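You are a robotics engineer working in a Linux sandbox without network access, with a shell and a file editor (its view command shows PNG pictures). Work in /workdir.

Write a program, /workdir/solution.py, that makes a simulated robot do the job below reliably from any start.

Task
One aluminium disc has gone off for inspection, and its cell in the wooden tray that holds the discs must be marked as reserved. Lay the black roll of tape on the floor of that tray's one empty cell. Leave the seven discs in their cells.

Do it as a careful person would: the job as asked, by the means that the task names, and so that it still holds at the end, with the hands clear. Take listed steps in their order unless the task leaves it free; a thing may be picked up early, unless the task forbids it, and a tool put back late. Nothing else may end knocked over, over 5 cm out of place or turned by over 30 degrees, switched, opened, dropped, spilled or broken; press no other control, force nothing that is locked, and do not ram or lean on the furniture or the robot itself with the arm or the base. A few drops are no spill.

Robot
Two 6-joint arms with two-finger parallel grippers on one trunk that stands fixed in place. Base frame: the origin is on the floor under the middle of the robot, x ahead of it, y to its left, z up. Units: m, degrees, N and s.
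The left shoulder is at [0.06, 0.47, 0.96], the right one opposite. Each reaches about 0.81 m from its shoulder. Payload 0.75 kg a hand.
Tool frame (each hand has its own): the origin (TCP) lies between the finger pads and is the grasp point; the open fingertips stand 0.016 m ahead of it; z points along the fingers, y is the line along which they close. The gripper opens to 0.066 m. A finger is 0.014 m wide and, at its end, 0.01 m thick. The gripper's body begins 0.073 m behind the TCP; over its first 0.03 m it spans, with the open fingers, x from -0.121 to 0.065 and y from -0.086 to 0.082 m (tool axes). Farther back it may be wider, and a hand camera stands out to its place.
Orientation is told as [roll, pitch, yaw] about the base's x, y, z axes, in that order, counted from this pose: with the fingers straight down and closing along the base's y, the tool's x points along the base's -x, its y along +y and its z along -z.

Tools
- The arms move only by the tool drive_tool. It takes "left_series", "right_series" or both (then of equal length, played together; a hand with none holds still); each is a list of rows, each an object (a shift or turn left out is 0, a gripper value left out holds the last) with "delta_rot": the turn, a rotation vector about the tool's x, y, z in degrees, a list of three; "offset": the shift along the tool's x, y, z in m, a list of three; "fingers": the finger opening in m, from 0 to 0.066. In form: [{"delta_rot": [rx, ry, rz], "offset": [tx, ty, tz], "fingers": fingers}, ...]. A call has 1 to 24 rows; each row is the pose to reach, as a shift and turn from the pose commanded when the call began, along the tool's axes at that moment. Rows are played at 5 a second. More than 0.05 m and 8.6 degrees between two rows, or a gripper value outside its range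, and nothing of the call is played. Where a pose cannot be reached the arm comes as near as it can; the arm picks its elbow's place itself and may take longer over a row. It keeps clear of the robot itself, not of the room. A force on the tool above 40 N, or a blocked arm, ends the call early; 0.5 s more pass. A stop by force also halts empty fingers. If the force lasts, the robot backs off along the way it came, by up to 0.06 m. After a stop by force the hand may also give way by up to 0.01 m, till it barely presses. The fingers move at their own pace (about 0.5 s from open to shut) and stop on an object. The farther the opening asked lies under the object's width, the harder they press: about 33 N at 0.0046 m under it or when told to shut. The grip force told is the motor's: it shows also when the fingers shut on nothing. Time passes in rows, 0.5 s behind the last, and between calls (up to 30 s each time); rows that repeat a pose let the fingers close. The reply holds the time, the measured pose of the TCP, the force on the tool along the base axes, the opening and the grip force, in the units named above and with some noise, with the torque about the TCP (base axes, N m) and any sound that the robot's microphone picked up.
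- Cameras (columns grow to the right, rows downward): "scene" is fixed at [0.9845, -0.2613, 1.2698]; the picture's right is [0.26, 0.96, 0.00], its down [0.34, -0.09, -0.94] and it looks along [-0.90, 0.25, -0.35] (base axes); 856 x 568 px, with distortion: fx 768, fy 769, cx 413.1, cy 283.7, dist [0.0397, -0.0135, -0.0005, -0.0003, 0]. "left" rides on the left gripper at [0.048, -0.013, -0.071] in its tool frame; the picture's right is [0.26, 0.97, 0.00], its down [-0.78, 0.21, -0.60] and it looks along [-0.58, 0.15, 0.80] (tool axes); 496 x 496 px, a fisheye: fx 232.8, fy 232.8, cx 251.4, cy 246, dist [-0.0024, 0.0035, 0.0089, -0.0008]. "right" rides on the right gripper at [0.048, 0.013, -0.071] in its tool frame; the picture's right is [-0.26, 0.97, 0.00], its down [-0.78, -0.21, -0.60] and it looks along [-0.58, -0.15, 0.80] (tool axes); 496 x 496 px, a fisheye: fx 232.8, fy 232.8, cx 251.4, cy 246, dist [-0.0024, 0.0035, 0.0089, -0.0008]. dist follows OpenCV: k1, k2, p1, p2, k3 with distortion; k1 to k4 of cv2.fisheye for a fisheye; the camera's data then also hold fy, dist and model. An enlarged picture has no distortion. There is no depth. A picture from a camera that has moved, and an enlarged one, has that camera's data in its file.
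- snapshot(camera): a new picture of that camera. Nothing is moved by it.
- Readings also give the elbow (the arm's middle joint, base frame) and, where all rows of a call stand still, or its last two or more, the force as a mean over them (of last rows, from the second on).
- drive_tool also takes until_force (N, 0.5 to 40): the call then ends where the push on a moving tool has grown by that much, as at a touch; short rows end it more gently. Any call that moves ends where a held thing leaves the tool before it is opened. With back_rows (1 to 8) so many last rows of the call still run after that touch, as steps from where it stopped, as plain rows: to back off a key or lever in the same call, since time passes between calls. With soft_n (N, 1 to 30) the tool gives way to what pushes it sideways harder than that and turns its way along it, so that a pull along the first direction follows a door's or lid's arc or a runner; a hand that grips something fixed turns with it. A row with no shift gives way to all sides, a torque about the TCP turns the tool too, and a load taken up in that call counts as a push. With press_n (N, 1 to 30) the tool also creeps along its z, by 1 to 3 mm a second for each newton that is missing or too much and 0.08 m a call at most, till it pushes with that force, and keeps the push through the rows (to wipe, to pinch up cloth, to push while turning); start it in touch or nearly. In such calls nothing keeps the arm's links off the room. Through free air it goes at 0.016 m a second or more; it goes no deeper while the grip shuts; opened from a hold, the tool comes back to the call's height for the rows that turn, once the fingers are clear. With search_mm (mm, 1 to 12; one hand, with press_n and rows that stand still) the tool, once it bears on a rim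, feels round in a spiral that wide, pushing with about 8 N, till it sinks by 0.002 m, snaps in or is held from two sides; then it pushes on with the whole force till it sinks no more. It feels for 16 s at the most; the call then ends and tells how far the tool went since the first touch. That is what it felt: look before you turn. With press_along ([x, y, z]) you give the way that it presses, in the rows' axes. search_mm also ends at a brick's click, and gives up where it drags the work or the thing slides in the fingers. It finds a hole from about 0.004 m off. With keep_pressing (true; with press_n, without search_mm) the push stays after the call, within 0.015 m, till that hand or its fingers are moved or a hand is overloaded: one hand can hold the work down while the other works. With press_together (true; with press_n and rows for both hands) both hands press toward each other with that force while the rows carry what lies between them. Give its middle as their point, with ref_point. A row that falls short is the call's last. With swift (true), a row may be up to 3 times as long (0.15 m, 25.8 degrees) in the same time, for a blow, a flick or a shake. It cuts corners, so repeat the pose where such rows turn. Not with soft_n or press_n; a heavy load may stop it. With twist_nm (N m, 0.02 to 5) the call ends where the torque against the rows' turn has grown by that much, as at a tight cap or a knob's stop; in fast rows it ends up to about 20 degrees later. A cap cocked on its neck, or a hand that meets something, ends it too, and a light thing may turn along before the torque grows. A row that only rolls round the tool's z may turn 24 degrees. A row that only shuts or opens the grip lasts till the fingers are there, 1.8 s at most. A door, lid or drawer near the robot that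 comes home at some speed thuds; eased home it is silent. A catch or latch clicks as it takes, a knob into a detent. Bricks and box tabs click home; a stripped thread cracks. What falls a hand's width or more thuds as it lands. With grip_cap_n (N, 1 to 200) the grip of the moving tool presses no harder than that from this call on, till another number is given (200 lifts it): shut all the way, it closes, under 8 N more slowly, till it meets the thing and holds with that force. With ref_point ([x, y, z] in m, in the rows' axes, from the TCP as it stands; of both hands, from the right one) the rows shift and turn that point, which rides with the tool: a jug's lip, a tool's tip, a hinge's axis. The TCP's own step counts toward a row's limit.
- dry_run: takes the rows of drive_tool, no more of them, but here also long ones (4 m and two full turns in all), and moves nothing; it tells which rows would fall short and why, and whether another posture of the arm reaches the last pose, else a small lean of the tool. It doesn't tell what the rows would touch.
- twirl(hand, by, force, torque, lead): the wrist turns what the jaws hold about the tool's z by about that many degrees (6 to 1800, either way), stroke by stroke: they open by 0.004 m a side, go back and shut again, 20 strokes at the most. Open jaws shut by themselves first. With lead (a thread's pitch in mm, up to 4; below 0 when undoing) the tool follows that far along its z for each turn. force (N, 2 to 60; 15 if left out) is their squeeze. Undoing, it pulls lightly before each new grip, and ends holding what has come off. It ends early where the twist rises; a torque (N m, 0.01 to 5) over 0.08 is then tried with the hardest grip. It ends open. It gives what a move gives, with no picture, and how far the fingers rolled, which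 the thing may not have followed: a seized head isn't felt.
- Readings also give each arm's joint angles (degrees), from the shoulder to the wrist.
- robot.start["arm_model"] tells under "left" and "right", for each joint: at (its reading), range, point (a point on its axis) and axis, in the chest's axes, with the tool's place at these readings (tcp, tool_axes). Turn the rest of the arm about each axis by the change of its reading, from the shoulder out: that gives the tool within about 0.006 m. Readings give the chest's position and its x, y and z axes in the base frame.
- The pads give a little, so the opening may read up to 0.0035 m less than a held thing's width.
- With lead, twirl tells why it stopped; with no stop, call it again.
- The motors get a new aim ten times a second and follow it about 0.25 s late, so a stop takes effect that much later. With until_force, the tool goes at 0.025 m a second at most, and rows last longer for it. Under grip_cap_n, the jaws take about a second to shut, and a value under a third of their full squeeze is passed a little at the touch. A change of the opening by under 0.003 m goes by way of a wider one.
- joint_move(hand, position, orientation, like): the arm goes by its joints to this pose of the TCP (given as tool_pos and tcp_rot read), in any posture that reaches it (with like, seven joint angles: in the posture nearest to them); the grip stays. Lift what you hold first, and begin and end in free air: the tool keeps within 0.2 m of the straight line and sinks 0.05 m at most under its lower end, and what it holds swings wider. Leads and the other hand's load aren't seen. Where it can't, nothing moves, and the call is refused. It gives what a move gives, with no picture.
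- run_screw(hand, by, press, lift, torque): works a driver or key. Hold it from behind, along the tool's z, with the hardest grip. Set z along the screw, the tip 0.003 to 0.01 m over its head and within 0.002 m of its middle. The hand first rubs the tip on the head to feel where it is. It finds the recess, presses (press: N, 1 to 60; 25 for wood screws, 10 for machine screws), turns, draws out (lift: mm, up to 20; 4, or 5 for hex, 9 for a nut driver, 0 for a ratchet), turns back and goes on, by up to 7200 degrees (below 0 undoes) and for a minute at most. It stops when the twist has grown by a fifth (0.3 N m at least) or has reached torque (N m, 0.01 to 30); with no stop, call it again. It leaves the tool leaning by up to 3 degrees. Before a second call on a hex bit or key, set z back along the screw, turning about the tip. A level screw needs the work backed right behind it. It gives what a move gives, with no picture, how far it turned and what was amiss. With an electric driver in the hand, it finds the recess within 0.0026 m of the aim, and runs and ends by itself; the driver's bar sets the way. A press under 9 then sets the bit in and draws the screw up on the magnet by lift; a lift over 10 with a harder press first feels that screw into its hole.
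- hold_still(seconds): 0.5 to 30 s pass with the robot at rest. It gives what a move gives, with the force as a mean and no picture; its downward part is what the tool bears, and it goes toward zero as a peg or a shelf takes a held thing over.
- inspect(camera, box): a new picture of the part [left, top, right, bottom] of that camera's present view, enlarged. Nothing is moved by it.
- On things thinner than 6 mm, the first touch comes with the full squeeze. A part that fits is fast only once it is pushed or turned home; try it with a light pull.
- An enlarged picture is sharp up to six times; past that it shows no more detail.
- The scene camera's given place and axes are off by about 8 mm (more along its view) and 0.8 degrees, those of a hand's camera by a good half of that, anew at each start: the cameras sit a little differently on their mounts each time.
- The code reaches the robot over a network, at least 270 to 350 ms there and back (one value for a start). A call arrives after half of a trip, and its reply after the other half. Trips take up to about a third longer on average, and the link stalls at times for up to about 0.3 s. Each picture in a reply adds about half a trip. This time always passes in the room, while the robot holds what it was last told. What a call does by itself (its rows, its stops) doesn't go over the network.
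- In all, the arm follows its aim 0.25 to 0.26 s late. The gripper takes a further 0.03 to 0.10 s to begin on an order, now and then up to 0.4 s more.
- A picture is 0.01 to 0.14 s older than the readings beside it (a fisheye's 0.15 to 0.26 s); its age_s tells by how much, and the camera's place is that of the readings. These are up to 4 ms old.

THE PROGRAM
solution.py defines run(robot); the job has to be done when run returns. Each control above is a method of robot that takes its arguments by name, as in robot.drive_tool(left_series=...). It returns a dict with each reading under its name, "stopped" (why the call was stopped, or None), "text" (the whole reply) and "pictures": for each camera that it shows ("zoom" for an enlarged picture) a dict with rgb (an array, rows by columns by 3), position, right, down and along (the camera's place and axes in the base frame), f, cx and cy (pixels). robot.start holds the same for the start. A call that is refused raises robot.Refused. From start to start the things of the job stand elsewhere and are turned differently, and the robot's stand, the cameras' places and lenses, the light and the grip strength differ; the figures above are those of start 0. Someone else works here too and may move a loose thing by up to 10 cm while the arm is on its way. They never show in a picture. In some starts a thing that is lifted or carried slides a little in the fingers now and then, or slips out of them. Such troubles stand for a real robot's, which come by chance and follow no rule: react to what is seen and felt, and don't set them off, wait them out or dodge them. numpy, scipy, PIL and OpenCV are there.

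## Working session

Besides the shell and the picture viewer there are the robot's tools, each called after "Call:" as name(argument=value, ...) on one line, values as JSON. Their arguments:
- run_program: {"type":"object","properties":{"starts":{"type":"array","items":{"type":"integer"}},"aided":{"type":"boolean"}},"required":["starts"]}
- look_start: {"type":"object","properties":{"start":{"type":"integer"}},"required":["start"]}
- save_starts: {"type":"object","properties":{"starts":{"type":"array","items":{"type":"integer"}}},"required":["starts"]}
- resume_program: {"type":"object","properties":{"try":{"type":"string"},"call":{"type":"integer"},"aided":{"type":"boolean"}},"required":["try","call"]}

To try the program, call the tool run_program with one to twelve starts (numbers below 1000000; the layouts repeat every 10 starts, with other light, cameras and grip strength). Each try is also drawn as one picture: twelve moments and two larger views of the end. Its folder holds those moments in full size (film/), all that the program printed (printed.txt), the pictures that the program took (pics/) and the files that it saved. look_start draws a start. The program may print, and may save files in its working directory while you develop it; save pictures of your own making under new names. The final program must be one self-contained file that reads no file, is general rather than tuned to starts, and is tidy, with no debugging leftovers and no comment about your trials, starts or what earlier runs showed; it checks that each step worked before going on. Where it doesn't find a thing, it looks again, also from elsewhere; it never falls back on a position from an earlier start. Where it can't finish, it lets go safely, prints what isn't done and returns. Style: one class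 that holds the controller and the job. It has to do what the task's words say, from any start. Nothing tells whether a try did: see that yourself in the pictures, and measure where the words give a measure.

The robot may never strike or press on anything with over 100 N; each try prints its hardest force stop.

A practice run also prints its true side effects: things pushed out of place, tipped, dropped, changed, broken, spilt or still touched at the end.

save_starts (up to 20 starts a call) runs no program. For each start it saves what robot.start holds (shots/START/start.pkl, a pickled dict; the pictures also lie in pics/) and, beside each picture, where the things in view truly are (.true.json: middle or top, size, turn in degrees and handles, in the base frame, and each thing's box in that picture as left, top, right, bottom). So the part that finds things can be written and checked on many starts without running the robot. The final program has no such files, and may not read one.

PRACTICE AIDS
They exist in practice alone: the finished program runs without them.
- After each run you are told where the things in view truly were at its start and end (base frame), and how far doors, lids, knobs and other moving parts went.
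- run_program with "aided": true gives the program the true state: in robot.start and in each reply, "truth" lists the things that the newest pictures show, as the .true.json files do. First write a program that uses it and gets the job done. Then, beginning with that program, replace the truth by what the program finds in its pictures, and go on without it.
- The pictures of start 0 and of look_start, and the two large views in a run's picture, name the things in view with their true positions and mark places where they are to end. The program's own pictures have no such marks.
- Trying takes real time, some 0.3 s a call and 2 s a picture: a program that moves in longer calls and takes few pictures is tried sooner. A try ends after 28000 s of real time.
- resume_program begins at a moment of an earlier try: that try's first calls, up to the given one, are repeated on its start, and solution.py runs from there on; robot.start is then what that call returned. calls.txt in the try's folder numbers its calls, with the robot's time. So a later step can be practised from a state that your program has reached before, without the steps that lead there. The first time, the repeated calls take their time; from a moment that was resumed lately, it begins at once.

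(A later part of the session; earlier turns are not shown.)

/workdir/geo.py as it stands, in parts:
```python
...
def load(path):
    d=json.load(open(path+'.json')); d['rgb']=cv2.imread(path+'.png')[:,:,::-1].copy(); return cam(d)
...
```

```bash
cd /workdir && grep -E "^FIND cell" runs/008_start13/log.txt | cut -c1-150; echo;  grep -v "^  drive" runs/008_start16/log.txt | cut -c1-190 | head -30
```

```text
FIND cell radial (array([ 0.508, -0.101,  0.928]), 'err', array([-8. , -8.5,  0. ]), 'sc', 1.0, 3)
FIND cell radial (array([ 0.515, -0.104,  0.928]), 'err', array([ -1.1, -10.7,   0. ]), 'sc', 1.0, 3)
FIND cell fisheye (array([ 0.514, -0.093,  0.928]), 'err', array([-1.9, -0.4,  0. ]), 'sc', 0.99, 7)
FIND cell fisheye (array([ 0.515, -0.093,  0.928]), 'err', array([-1.2, -0.2,  0. ]), 'sc', 0.93, 7)
FIND cell fisheye (array([ 0.515, -0.093,  0.928]), 'err', array([-1.2, -0.1,  0. ]), 'sc', 0.39, 7)
FIND cell fisheye (array([ 0.515, -0.093,  0.928]), 'err', array([-1.3, -0.5,  0. ]), 'sc', 0.91, 7)
FIND cell fisheye (array([ 0.515, -0.093,  0.928]), 'err', array([-1.1,  0.2,  0. ]), 'sc', 0.83, 7)
FIND cell fisheye (array([ 0.517, -0.095,  0.928]), 'err', array([-1.3,  0.8,  0. ]), 'sc', 0.86, 7)
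FIND cell fisheye (array([ 0.518, -0.097,  0.928]), 'err', array([-2.4,  1.4,  0. ]), 'sc', 0.9, 7)
FIND cell fisheye (array([ 0.517, -0.097,  0.928]), 'err', array([-2.8,  1.1,  0. ]), 'sc', 0.83, 6)
FIND cell fisheye (array([ 0.517, -0.097,  0.928]), 'err', array([-2.6,  1.3,  0. ]), 'sc', 0.89, 7)
FIND cell fisheye (array([ 0.545, -0.127,  0.928]), 'err', array([-2. ,  1.5,  0. ]), 'sc', 0.73, 7)
FIND cell fisheye (array([ 0.545, -0.128,  0.928]), 'err', array([-1.6,  0.3,  0. ]), 'sc', 0.95, 7)
FIND cell fisheye (array([ 0.545, -0.127,  0.928]), 'err', array([-2.4,  1. ,  0. ]), 'sc', 0.82, 5)

FIND cell radial (array([ 0.554, -0.113,  0.928]), 'err', array([-11.7,   1.1,   0. ]), 'sc', 1.0, 4)
FIND cell radial (array([ 0.561, -0.124,  0.928]), 'err', array([-5.5, -9.9,  0. ]), 'sc', 1.0, 4)
FIND roll radial (array([ 0.471, -0.226,  0.909]), 'err', array([-6.1, -7.6,  0.5]), 'sc', 0.83, True, array([0., 0., 1.]))
LOOK v00 #4 right True tool [ 0.528 -0.16   1.105] E [-2.7 -2.5 -3.5] dz 6.6 lens [-6.4  0.9  1.9] 0.54 TAPE [0.477, -0.218, 0.909] 0
FIND cell fisheye (array([ 0.567, -0.118,  0.928]), 'err', array([ 0.9, -3.7,  0. ]), 'sc', 1.0, 6)
FIND roll fisheye None
LOOK v01 #7 right True tool [ 0.512 -0.215  1.039] E [-3.2 -2.4 -4.7] dz 1.1 lens [-6.3  0.9  1.7] 0.69 TAPE [0.477, -0.218, 0.909] 0
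FIND roll fisheye (array([ 0.478, -0.221,  0.909]), 'err', array([ 1.3, -2.9,  0.5]), 'sc', 0.69, True, array([0., 0., 1.]))
INCELL False [ -7.5 135.8 -18.5]
PLAN ('right', 'sc', 0.88, 'lean', 25.0, 'side', 1.0, 'swing', 0, array([ 0.567, -0.118,  0.928])) cpu 2.9
LOOK v02 #10 right True tool [ 0.489 -0.242  0.987] E [-2.6 -2.3 -2.8] dz 4.2 lens [-6.3  0.9  1.7] 0.69 TAPE [0.508, -0.281, 0.909] 0
TRACK False [-27.9  48.4   0.5] 0.12
PICK False 0.0399
LOOK v03 #15 right True tool [ 0.538 -0.153  1.103] E [-2.9 -2.3 -3.7] dz 5.6 lens [-6.3  0.9  1.7] 0.71 TAPE [0.508, -0.281, 0.909] 0
FIND cell fisheye (array([ 0.567, -0.118,  0.928]), 'err', array([ 1.4, -4.1,  0. ]), 'sc', 1.0, 7)
FIND roll fisheye None
LOOK v04 #18 right True tool [ 0.515 -0.211  1.038] E [-3.2 -2.4 -4.8] dz 1.0 lens [-6.3  0.9  1.7] 0.72 TAPE [0.508, -0.281, 0.909] 0
FIND roll fisheye (array([ 0.511, -0.284,  0.909]), 'err', array([ 3.1, -3.5,  0.5]), 'sc', 0.74, True, array([0., 0., 1.]))
LOOK v05 #21 right True tool [ 0.538 -0.276  1.044] E [-2.  -3.4 -4.4] dz 2.6 lens [-6.3  0.9  1.7] 0.72 TAPE [0.508, -0.281, 0.909] 0
FIND roll fisheye (array([ 0.509, -0.284,  0.909]), 'err', array([ 1.5, -2.8,  0.5]), 'sc', 0.74, True, array([0., 0., 1.]))
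INCELL False [-72.7 159.8 -18.5]
PLAN ('right', 'sc', 0.88, 'lean', 25.0, 'side', 1.0, 'swing', 0, array([ 0.567, -0.118,  0.928])) cpu 2.3
LOOK v06 #26 right True tool [ 0.517 -0.308  0.99 ] E [-2.4 -2.3 -2.7] dz 4.6 lens [-6.3  0.9  1.7] 0.72 TAPE [0.508, -0.281, 0.909] 0
TRACK True [ 0.3 -0.7  0.5] 0.69
LOOK v07 #29 right True tool [ 0.516 -0.303  0.952] E [-2.2 -2.4 -2.4] dz 4.4 lens [-6.3  0.9  1.7] 0.72 TAPE [0.508, -0.281, 0.909] 0
TRACK True [ 0.4 -0.1  0.5] 0.74
LOWER left 0.5
PICK True 0.0184
LOOK v08 #39 right True tool [ 0.516 -0.304  0.985] E [-2.4 -2.4 -2.7] dz 4.5 lens [-6.3  0.9  1.7] 0.72 TAPE [0.509, -0.278, 0.97] 0
TRACK True inhand 0.72
```

```bash
cd /workdir && grep -n -E "^FIND cell fish" runs/008_start13/log.txt | cut -c1-80; a=$(grep -n -E "^FIND cell fish" runs/008_start13/log.txt | sed -n 9p | cut -d: -f1); b=$(grep -n -E "^FIND cell fish" runs/008_start13/log.txt | sed -n 10p | cut -d: -f1); sed -n "${a},${b}p" runs/008_start13/log.txt | cut -c1-170
```

```text
7:FIND cell fisheye (array([ 0.514, -0.093,  0.928]), 'err', array([-1.9, -0.4, 
70:FIND cell fisheye (array([ 0.515, -0.093,  0.928]), 'err', array([-1.2, -0.2,
133:FIND cell fisheye (array([ 0.515, -0.093,  0.928]), 'err', array([-1.2, -0.1
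203:FIND cell fisheye (array([ 0.515, -0.093,  0.928]), 'err', array([-1.3, -0.5
268:FIND cell fisheye (array([ 0.515, -0.093,  0.928]), 'err', array([-1.1,  0.2
335:FIND cell fisheye (array([ 0.517, -0.095,  0.928]), 'err', array([-1.3,  0.8
405:FIND cell fisheye (array([ 0.518, -0.097,  0.928]), 'err', array([-2.4,  1.4
472:FIND cell fisheye (array([ 0.517, -0.097,  0.928]), 'err', array([-2.8,  1.1
534:FIND cell fisheye (array([ 0.517, -0.097,  0.928]), 'err', array([-2.6,  1.3
593:FIND cell fisheye (array([ 0.545, -0.127,  0.928]), 'err', array([-2. ,  1.5
598:FIND cell fisheye (array([ 0.545, -0.128,  0.928]), 'err', array([-1.6,  0.3
659:FIND cell fisheye (array([ 0.545, -0.127,  0.928]), 'err', array([-2.4,  1. 
FIND cell fisheye (array([ 0.517, -0.097,  0.928]), 'err', array([-2.6,  1.3,  0. ]), 'sc', 0.89, 7)
FIND roll fisheye (array([0.384, 0.04 , 0.909]), 'err', array([-1.9,  1.8,  0.5]), 'sc', 0.82, True, array([0., 0., 1.]))
  drive #437 r 712.4 by [-114.  150.  -55.] err [ 0.2 -6.9 16.2] 1.4 F [-13.2, -21.0, -8.9] w 0.066 
  drive #438 r 713.7 by [ -0.   7. -16.] err [0.5 0.7 1.8] 0.3 F [-12.6, -18.5, -7.3] w 0.066 
LOOK v49 #439 right True tool [0.39  0.025 1.049] E [1.  2.7 0.6] dz -6.1 lens [-1.4  5.5 -1. ] 0.73 TAPE [0.386, 0.038, 0.909] 0
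FIND roll fisheye (array([0.384, 0.043, 0.909]), 'err', array([-2. ,  4.9,  0.5]), 'sc', 0.7, True, array([0., 0., 1.]))
INCELL False [192.8  -9.3 -18.5]
PLAN ('right', 'sc', 0.91, 'lean', 15.0, 'side', 1.0, 'swing', 0, array([ 0.517, -0.097,  0.928])) cpu 2.0
  drive #441 r 721.2 by [ 15.   4. -65.] err [-1.6  4.4 -1. ] 0.3 F [-19.0, -25.4, -8.8] w 0.0401 
LOOK v50 #442 right True tool [0.404 0.035 0.984] E [1.3 2.7 0.7] dz -5.0 lens [-1.4  5.5 -1. ] 0.73 TAPE [0.386, 0.038, 0.909] 0
TRACK True [-1.6  5.3  0.5] 0.77
  drive #443 r 724.0 by [  2.  -4. -32.] err [ -0.7   0.2 -22.4] 2.0 F [16.5, 25.0, 2.1] w 0.0401 
  drive #444 r 725.4 by [ 1. -0. 22.] err [-0.4 -0.4 -2.4] 0.4 F [2.9, 5.3, -5.2] w 0.0401 
LOOK v51 #445 right True tool [0.405 0.031 0.95 ] E [1.2 2.8 0.6] dz -5.4 lens [-1.4  5.5 -1. ] 0.73 TAPE [0.386, 0.038, 0.909] 0
TRACK True [-1.5  5.4  0.5] 0.73
  drive #446 r 727.7 by [ 0.  0. -5.] err [1.2 1.  5.1] 0.5 F [19.2, 25.8, 4.3] w 0.0401 
  drive #447 r 729.2 by [ 0.  0. -5.] err [ 0.1 -0.7 -0.8] 0.1 F [19.0, 27.4, 4.5] w 0.0401 
  drive #448 r 730.6 by [ 0.  0. -5.] err [-0.1  0.  -0.1] 0.0 F [18.5, 27.1, 2.9] w 0.0401 
  drive #449 r 732.1 by [ 0.  0. -5.] err [0.6 0.6 2.1] 0.3 F [16.9, 24.1, 3.9] w 0.0401 
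  drive #450 r 733.6 by [ 0.  0. -5.] err [-0.4 -0.6  0.3] 0.1 F [13.6, 19.9, 2.6] w 0.0401 
  drive #451 r 735.0 by [ 0.  0. -5.] err [0.7 0.5 2.3] 0.3 F [13.9, 22.0, 3.1] w 0.0401 
  drive #452 r 736.5 by [ 0.  0. -4.] err [-0.3 -0.4 -0.8] 0.0 F [15.4, 21.9, 3.7] w 0.0401 
LOWER left -0.8
PICK True 0.0179
  drive #454 r 740.7 by [ 0.  0. 60.] err [-0.6 -2.4  8.2] 0.5 F [-13.1, -17.8, -9.9] w 0.0179 
  drive #455 r 742.1 by [ 1.  2. -8.] err [ 0.3 -0.5  7.8] 0.8 F [-18.0, -26.0, -9.0] w 0.0179 
  drive #456 r 743.6 by [-0.  1. -8.] err [0.1 0.1 0.5] 0.1 F [-18.9, -26.7, -10.7] w 0.0179 
LOOK v52 #457 right True tool [0.407 0.031 0.984] E [1.4 2.5 0.7] dz -5.4 lens [-1.4  5.5 -1. ] 0.73 TAPE [0.388, 0.043, 0.97] 0
TRACK True inhand 0.75
HOLD [ 1.4 26.8 13.8] was [ 4.1 24.5 13.6] lean 15.6 side 0.4 sc 0.75 err [-2.7  4.2 -0. ] tilt 0.2
WAY (0.97, 'swing', -30, 'extra', 0.0, array([-0.,  0.,  0.]))
  drive #458 r 748.3 by [ 113. -154.   -1.] err [-34.4  44.7 -22.2] 7.2 F [-17.3, 12.6, -9.2] w 0.0179 
LAY False 0.0179
PUTBACK
  drive #459 r 751.2 by [ 0.  0. 59.] err [ 32.2 -42.9  20.4] 7.2 F [-22.5, -20.0, -12.8] w 0.0179 
  drive #460 r 754.1 by [-32.  43. -20.] err [ 0.6 -0.8  1.4] 0.4 F [-15.0, -14.7, -6.7] w 0.0179 
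  drive #461 r 757.1 by [-81. 107.  -1.] err [-0.9 -0.9 -1.3] 0.6 F [-18.2, -25.4, -11.4] w 0.0179 
  drive #462 r 758.5 by [ 3.  4. -5.] err [-0.3  0.3 -0.7] 0.1 F [-15.1, -22.6, -8.9] w 0.0179 
  drive #463 r 760.0 by [ 0.  0. -5.] err [  0.8   2.  -12.2] 1.1 F [12.9, 17.6, 5.9] w 0.0179 
  drive #464 r 761.5 by [ 0.  0. -5.] err [ 0.4  1.1 -4.4] 0.4 F [12.0, 16.4, 2.8] w 0.0179 
  drive #465 r 762.9 by [-1. -3. -5.] err [-1.1  0.7 -6.6] 0.6 F [22.9, 31.8, 7.1] w 0.0179 
  drive #466 r 764.3 by [ 0.  0. -5.] err [-0.5  0.2  0.2] 0.4 F [20.3, 31.0, 5.4] w 0.0179 
  drive #467 r 765.7 by [ 0.  0. -5.] err [ 0.1 -0.4  1. ] 0.1 F [17.2, 23.6, 3.9] w 0.0179 
  drive #468 r 767.2 by [ 0.  0. -5.] err [-0.4 -0.5 -0.1] 0.1 F [20.6, 28.7, 5.2] w 0.0178 
  drive #469 r 768.6 by [ 0.  0. -5.] err [0.4 0.4 0.7] 0.1 F [20.0, 27.5, 4.1] w 0.0178 
  drive #470 r 770.0 by [ 0.  0. -5.] err [0.2 0.3 1.9] 0.1 F [19.8, 25.9, 4.5] w 0.0178 
  drive #471 r 771.5 by [ 0.  0. -5.] err [-0.1 -0.2 -1.4] 0.1 F [19.6, 26.9, 2.4] w 0.0178 
  drive #472 r 772.9 by [ 0.  0. -5.] err [0.2 0.1 1.9] 0.1 F [17.7, 24.8, 3.2] w 0.0178 
  drive #473 r 774.4 by [ 0.  0. -5.] err [-0.3 -0.3 -0.4] 0.1 F [17.7, 24.3, 2.4] w 0.0178 
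  drive #474 r 775.8 by [ 0.  0. -5.] err [-0.2 -0.3  0.1] 0.0 F [16.0, 22.8, 1.2] w 0.0178 
  drive #475 r 777.2 by [ 0.  0. -5.] err [-0.2 -0.2  0.4] 0.1 F [17.7, 25.8, 1.9] w 0.0178 
  drive #476 r 778.7 by [ 0.  0. -5.] err [-0.1 -0.2  0. ] 0.2 F [17.2, 24.7, 1.2] w 0.0178 
LOWER left 0.1
  drive #478 r 782.4 by [ 0.  0. 73.] err [-1.1 -2.1 14.7] 1.4 F [-14.8, -20.6, -10.7] w 0.0308 
  drive #479 r 783.7 by [  1.   2. -15.] err [-0.2 -0.6  4.5] 0.5 F [-15.0, -22.8, -8.3] w 0.0308 
  drive #481 r 786.5 by [ 0.  0. 15.] err [0.5 0.1 0.3] 0.2 F [-18.2, -25.4, -11.6] w 0.0659 
  drive #482 r 788.9 by [  99. -155.   86.] err [  0.4   2.8 -17.2] 1.7 F [20.1, 16.6, 9.6] w 0.0659 
  drive #483 r 790.1 by [-0. -3. 17.] err [-1.6 -0.2 -2.8] 0.2 F [15.3, 12.3, 5.4] w 0.0659 
LOOK v53 #484 right True tool [ 0.503 -0.125  1.101] E [1.1 2.6 0.8] dz -5.1 lens [-1.4  5.5 -1. ] 0.73 TAPE [0.386, 0.041, 0.909] 0
FIND cell fisheye (array([ 0.545, -0.127,  0.928]), 'err', array([-2. ,  1.5,  0. ]), 'sc', 0.73, 7)
```

```bash
cd /workdir && python3 - <<'E'
import re,glob,numpy as np
np.set_printoptions(suppress=True,precision=1,linewidth=160,legacy='1.25')
num=lambda s:np.array([float(x) for x in re.findall(r'-?\d+\.?\d*',s)])
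for f in sorted(glob.glob('runs/008*/log.txt')):
    rows=[]
    for l in open(f):
        m=re.match(r'  drive #(\d+) (\w) \S+ by (\[.*?\]) err (\[.*?\]) (\S+) F (\[.*?\]) w (\S+)',l)
        if m: rows.append(np.r_[int(m[1]),num(m[3]),num(m[4]),num(m[6]),float(m[7])])
    r=np.array(rows); lat=np.hypot(r[:,1],r[:,2]); held=(r[:,10]>.011)&(r[:,10]<.028)
    c=r[(lat>40)&held]; s=r[(lat<8)&(r[:,3]<0)&(r[:,3]>-6)]
    print(f[5:16],'carry dz',c[:,6].round(0),'| long min',r[lat>40][:,6].min(),'| small steps min',s[:,6].min(),'| lat err max',np.hypot(r[:,4],r[:,5]).max().round(1),'| Fh max',np.hypot(r[:,7],r[:,8]).max().round(),'Fz',r[:,9].min(),r[:,9].max())
E
grep -n -B8 -A1 "INCELL False \[-2.6" runs/008_start19/log.txt | cut -c1-200; python3 - <<'E'
import pickle
r=pickle.load(open('/workdir/shots/0/start.pkl','rb'))
print(r.keys())
E
```

```text
008_start10 carry dz [ 2. 14. 20.] | long min -18.1 | small steps min -6.5 | lat err max 5.0 | Fh max 30.0 Fz -11.9 14.1
008_start12 carry dz [ 12.  -3.  -3.   1. -19.  20.  -1.   0.] | long min -21.4 | small steps min -21.2 | lat err max 6.8 | Fh max 40.0 Fz -13.4 14.3
008_start13 carry dz [ 10.   1.  -3.  -4.   8.   0.   8.   0. -13.  -3. -14.  -3. -19.  -6. -21.  -0. -22.   1.  -1. -22.  -2.] | long min -24.0 | small steps min -21.1 | lat err max 97.8 | Fh max 39.0 Fz -13.7 11.2
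008_start14 carry dz [4.] | long min -19.2 | small steps min -6.0 | lat err max 5.7 | Fh max 33.0 Fz -14.1 13.0
008_start16 carry dz [19.] | long min -17.5 | small steps min -2.6 | lat err max 8.1 | Fh max 27.0 Fz -11.9 14.5
008_start17 carry dz [ 18.  -8.  -2. -15.  15.] | long min -20.7 | small steps min -8.1 | lat err max 8.1 | Fh max 35.0 Fz -12.1 10.8
008_start18 carry dz [ 21. -17.  20. -16.  20. -17.  21. -18.  21. -16.  21. -16.  20. -16.  21. -18.  20.] | long min -18.2 | small steps min -6.5 | lat err max 7.5 | Fh max 32.0 Fz -14.4 13.3
008_start19 carry dz [13.] | long min -14.1 | small steps min -1.6 | lat err max 8.6 | Fh max 25.0 Fz -14.1 16.8
57-  drive #44 l 75.5 by [  1. -19. 106.] err [ 0.5  2.7 -2.2] 0.5 F [12.2, -4.7, 3.6] w 0.0656 
58-LOOK v06 #45 left True tool [0.503 0.254 1.102] E [-0.8  0.7  1.8] dz -0.2 lens [-7.5  2.9  7.8] 0.8 TAPE [0.484, 0.252, 0.937] 0
59-FIND cell fisheye (array([0.482, 0.253, 0.928]), 'err', array([ 0.7, -0.5,  0. ]), 'sc', 0.55, 4)
60-FIND roll fisheye (array([0.484, 0.252, 0.938]), 'err', array([-0.2, -0.1,  0.5]), 'sc', 0.82, True, array([0., 0., 1.]))
61-  drive #47 l 80.4 by [ 19. -10. -31.] err [-3.4  1.  19. ] 2.4 F [-20.5, 10.4, -13.2] w 0.0656 
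62-  drive #48 l 81.7 by [  3.  -1. -19.] err [-1.2 -1.   4.1] 0.5 F [-5.3, 3.0, 1.6] w 0.0656 
63-LOOK v07 #49 left True tool [0.521 0.243 1.076] E [-0.7  0.6  1.6] dz 1.5 lens [-7.5  2.9  7.8] 0.8 TAPE [0.484, 0.252, 0.937] 0
64-FIND roll fisheye (array([0.484, 0.252, 0.94 ]), 'err', array([ 0.3, -0.3,  3.2]), 'sc', 0.79, False, array([-0.247, -0.072,  0.966]))
65:INCELL False [-2.6  0.8 12.2]
66-PLAN ('left', 'sc', 0.98, 'lean', -0.0, 'side', -1.0, 'swing', 0, array([0.482, 0.253, 0.928])) cpu 2.1
dict_keys(['stopped', 'text', 'time_s', 'left_tool_pos', 'left_tcp_rot', 'left_contact_force', 'left_wrist_torque', 'left_grip_width', 'left_finger_force', 'left_joint angles', 'left_elbow', 'right_tool_pos', 'right_tcp_rot', 'right_contact_force', 'right_wrist_torque', 'right_grip_width', 'right_finger_force', 'right_joint angles', 'right_elbow', 'chest position', 'chest axes', 'pictures', 'arm_model'])
```

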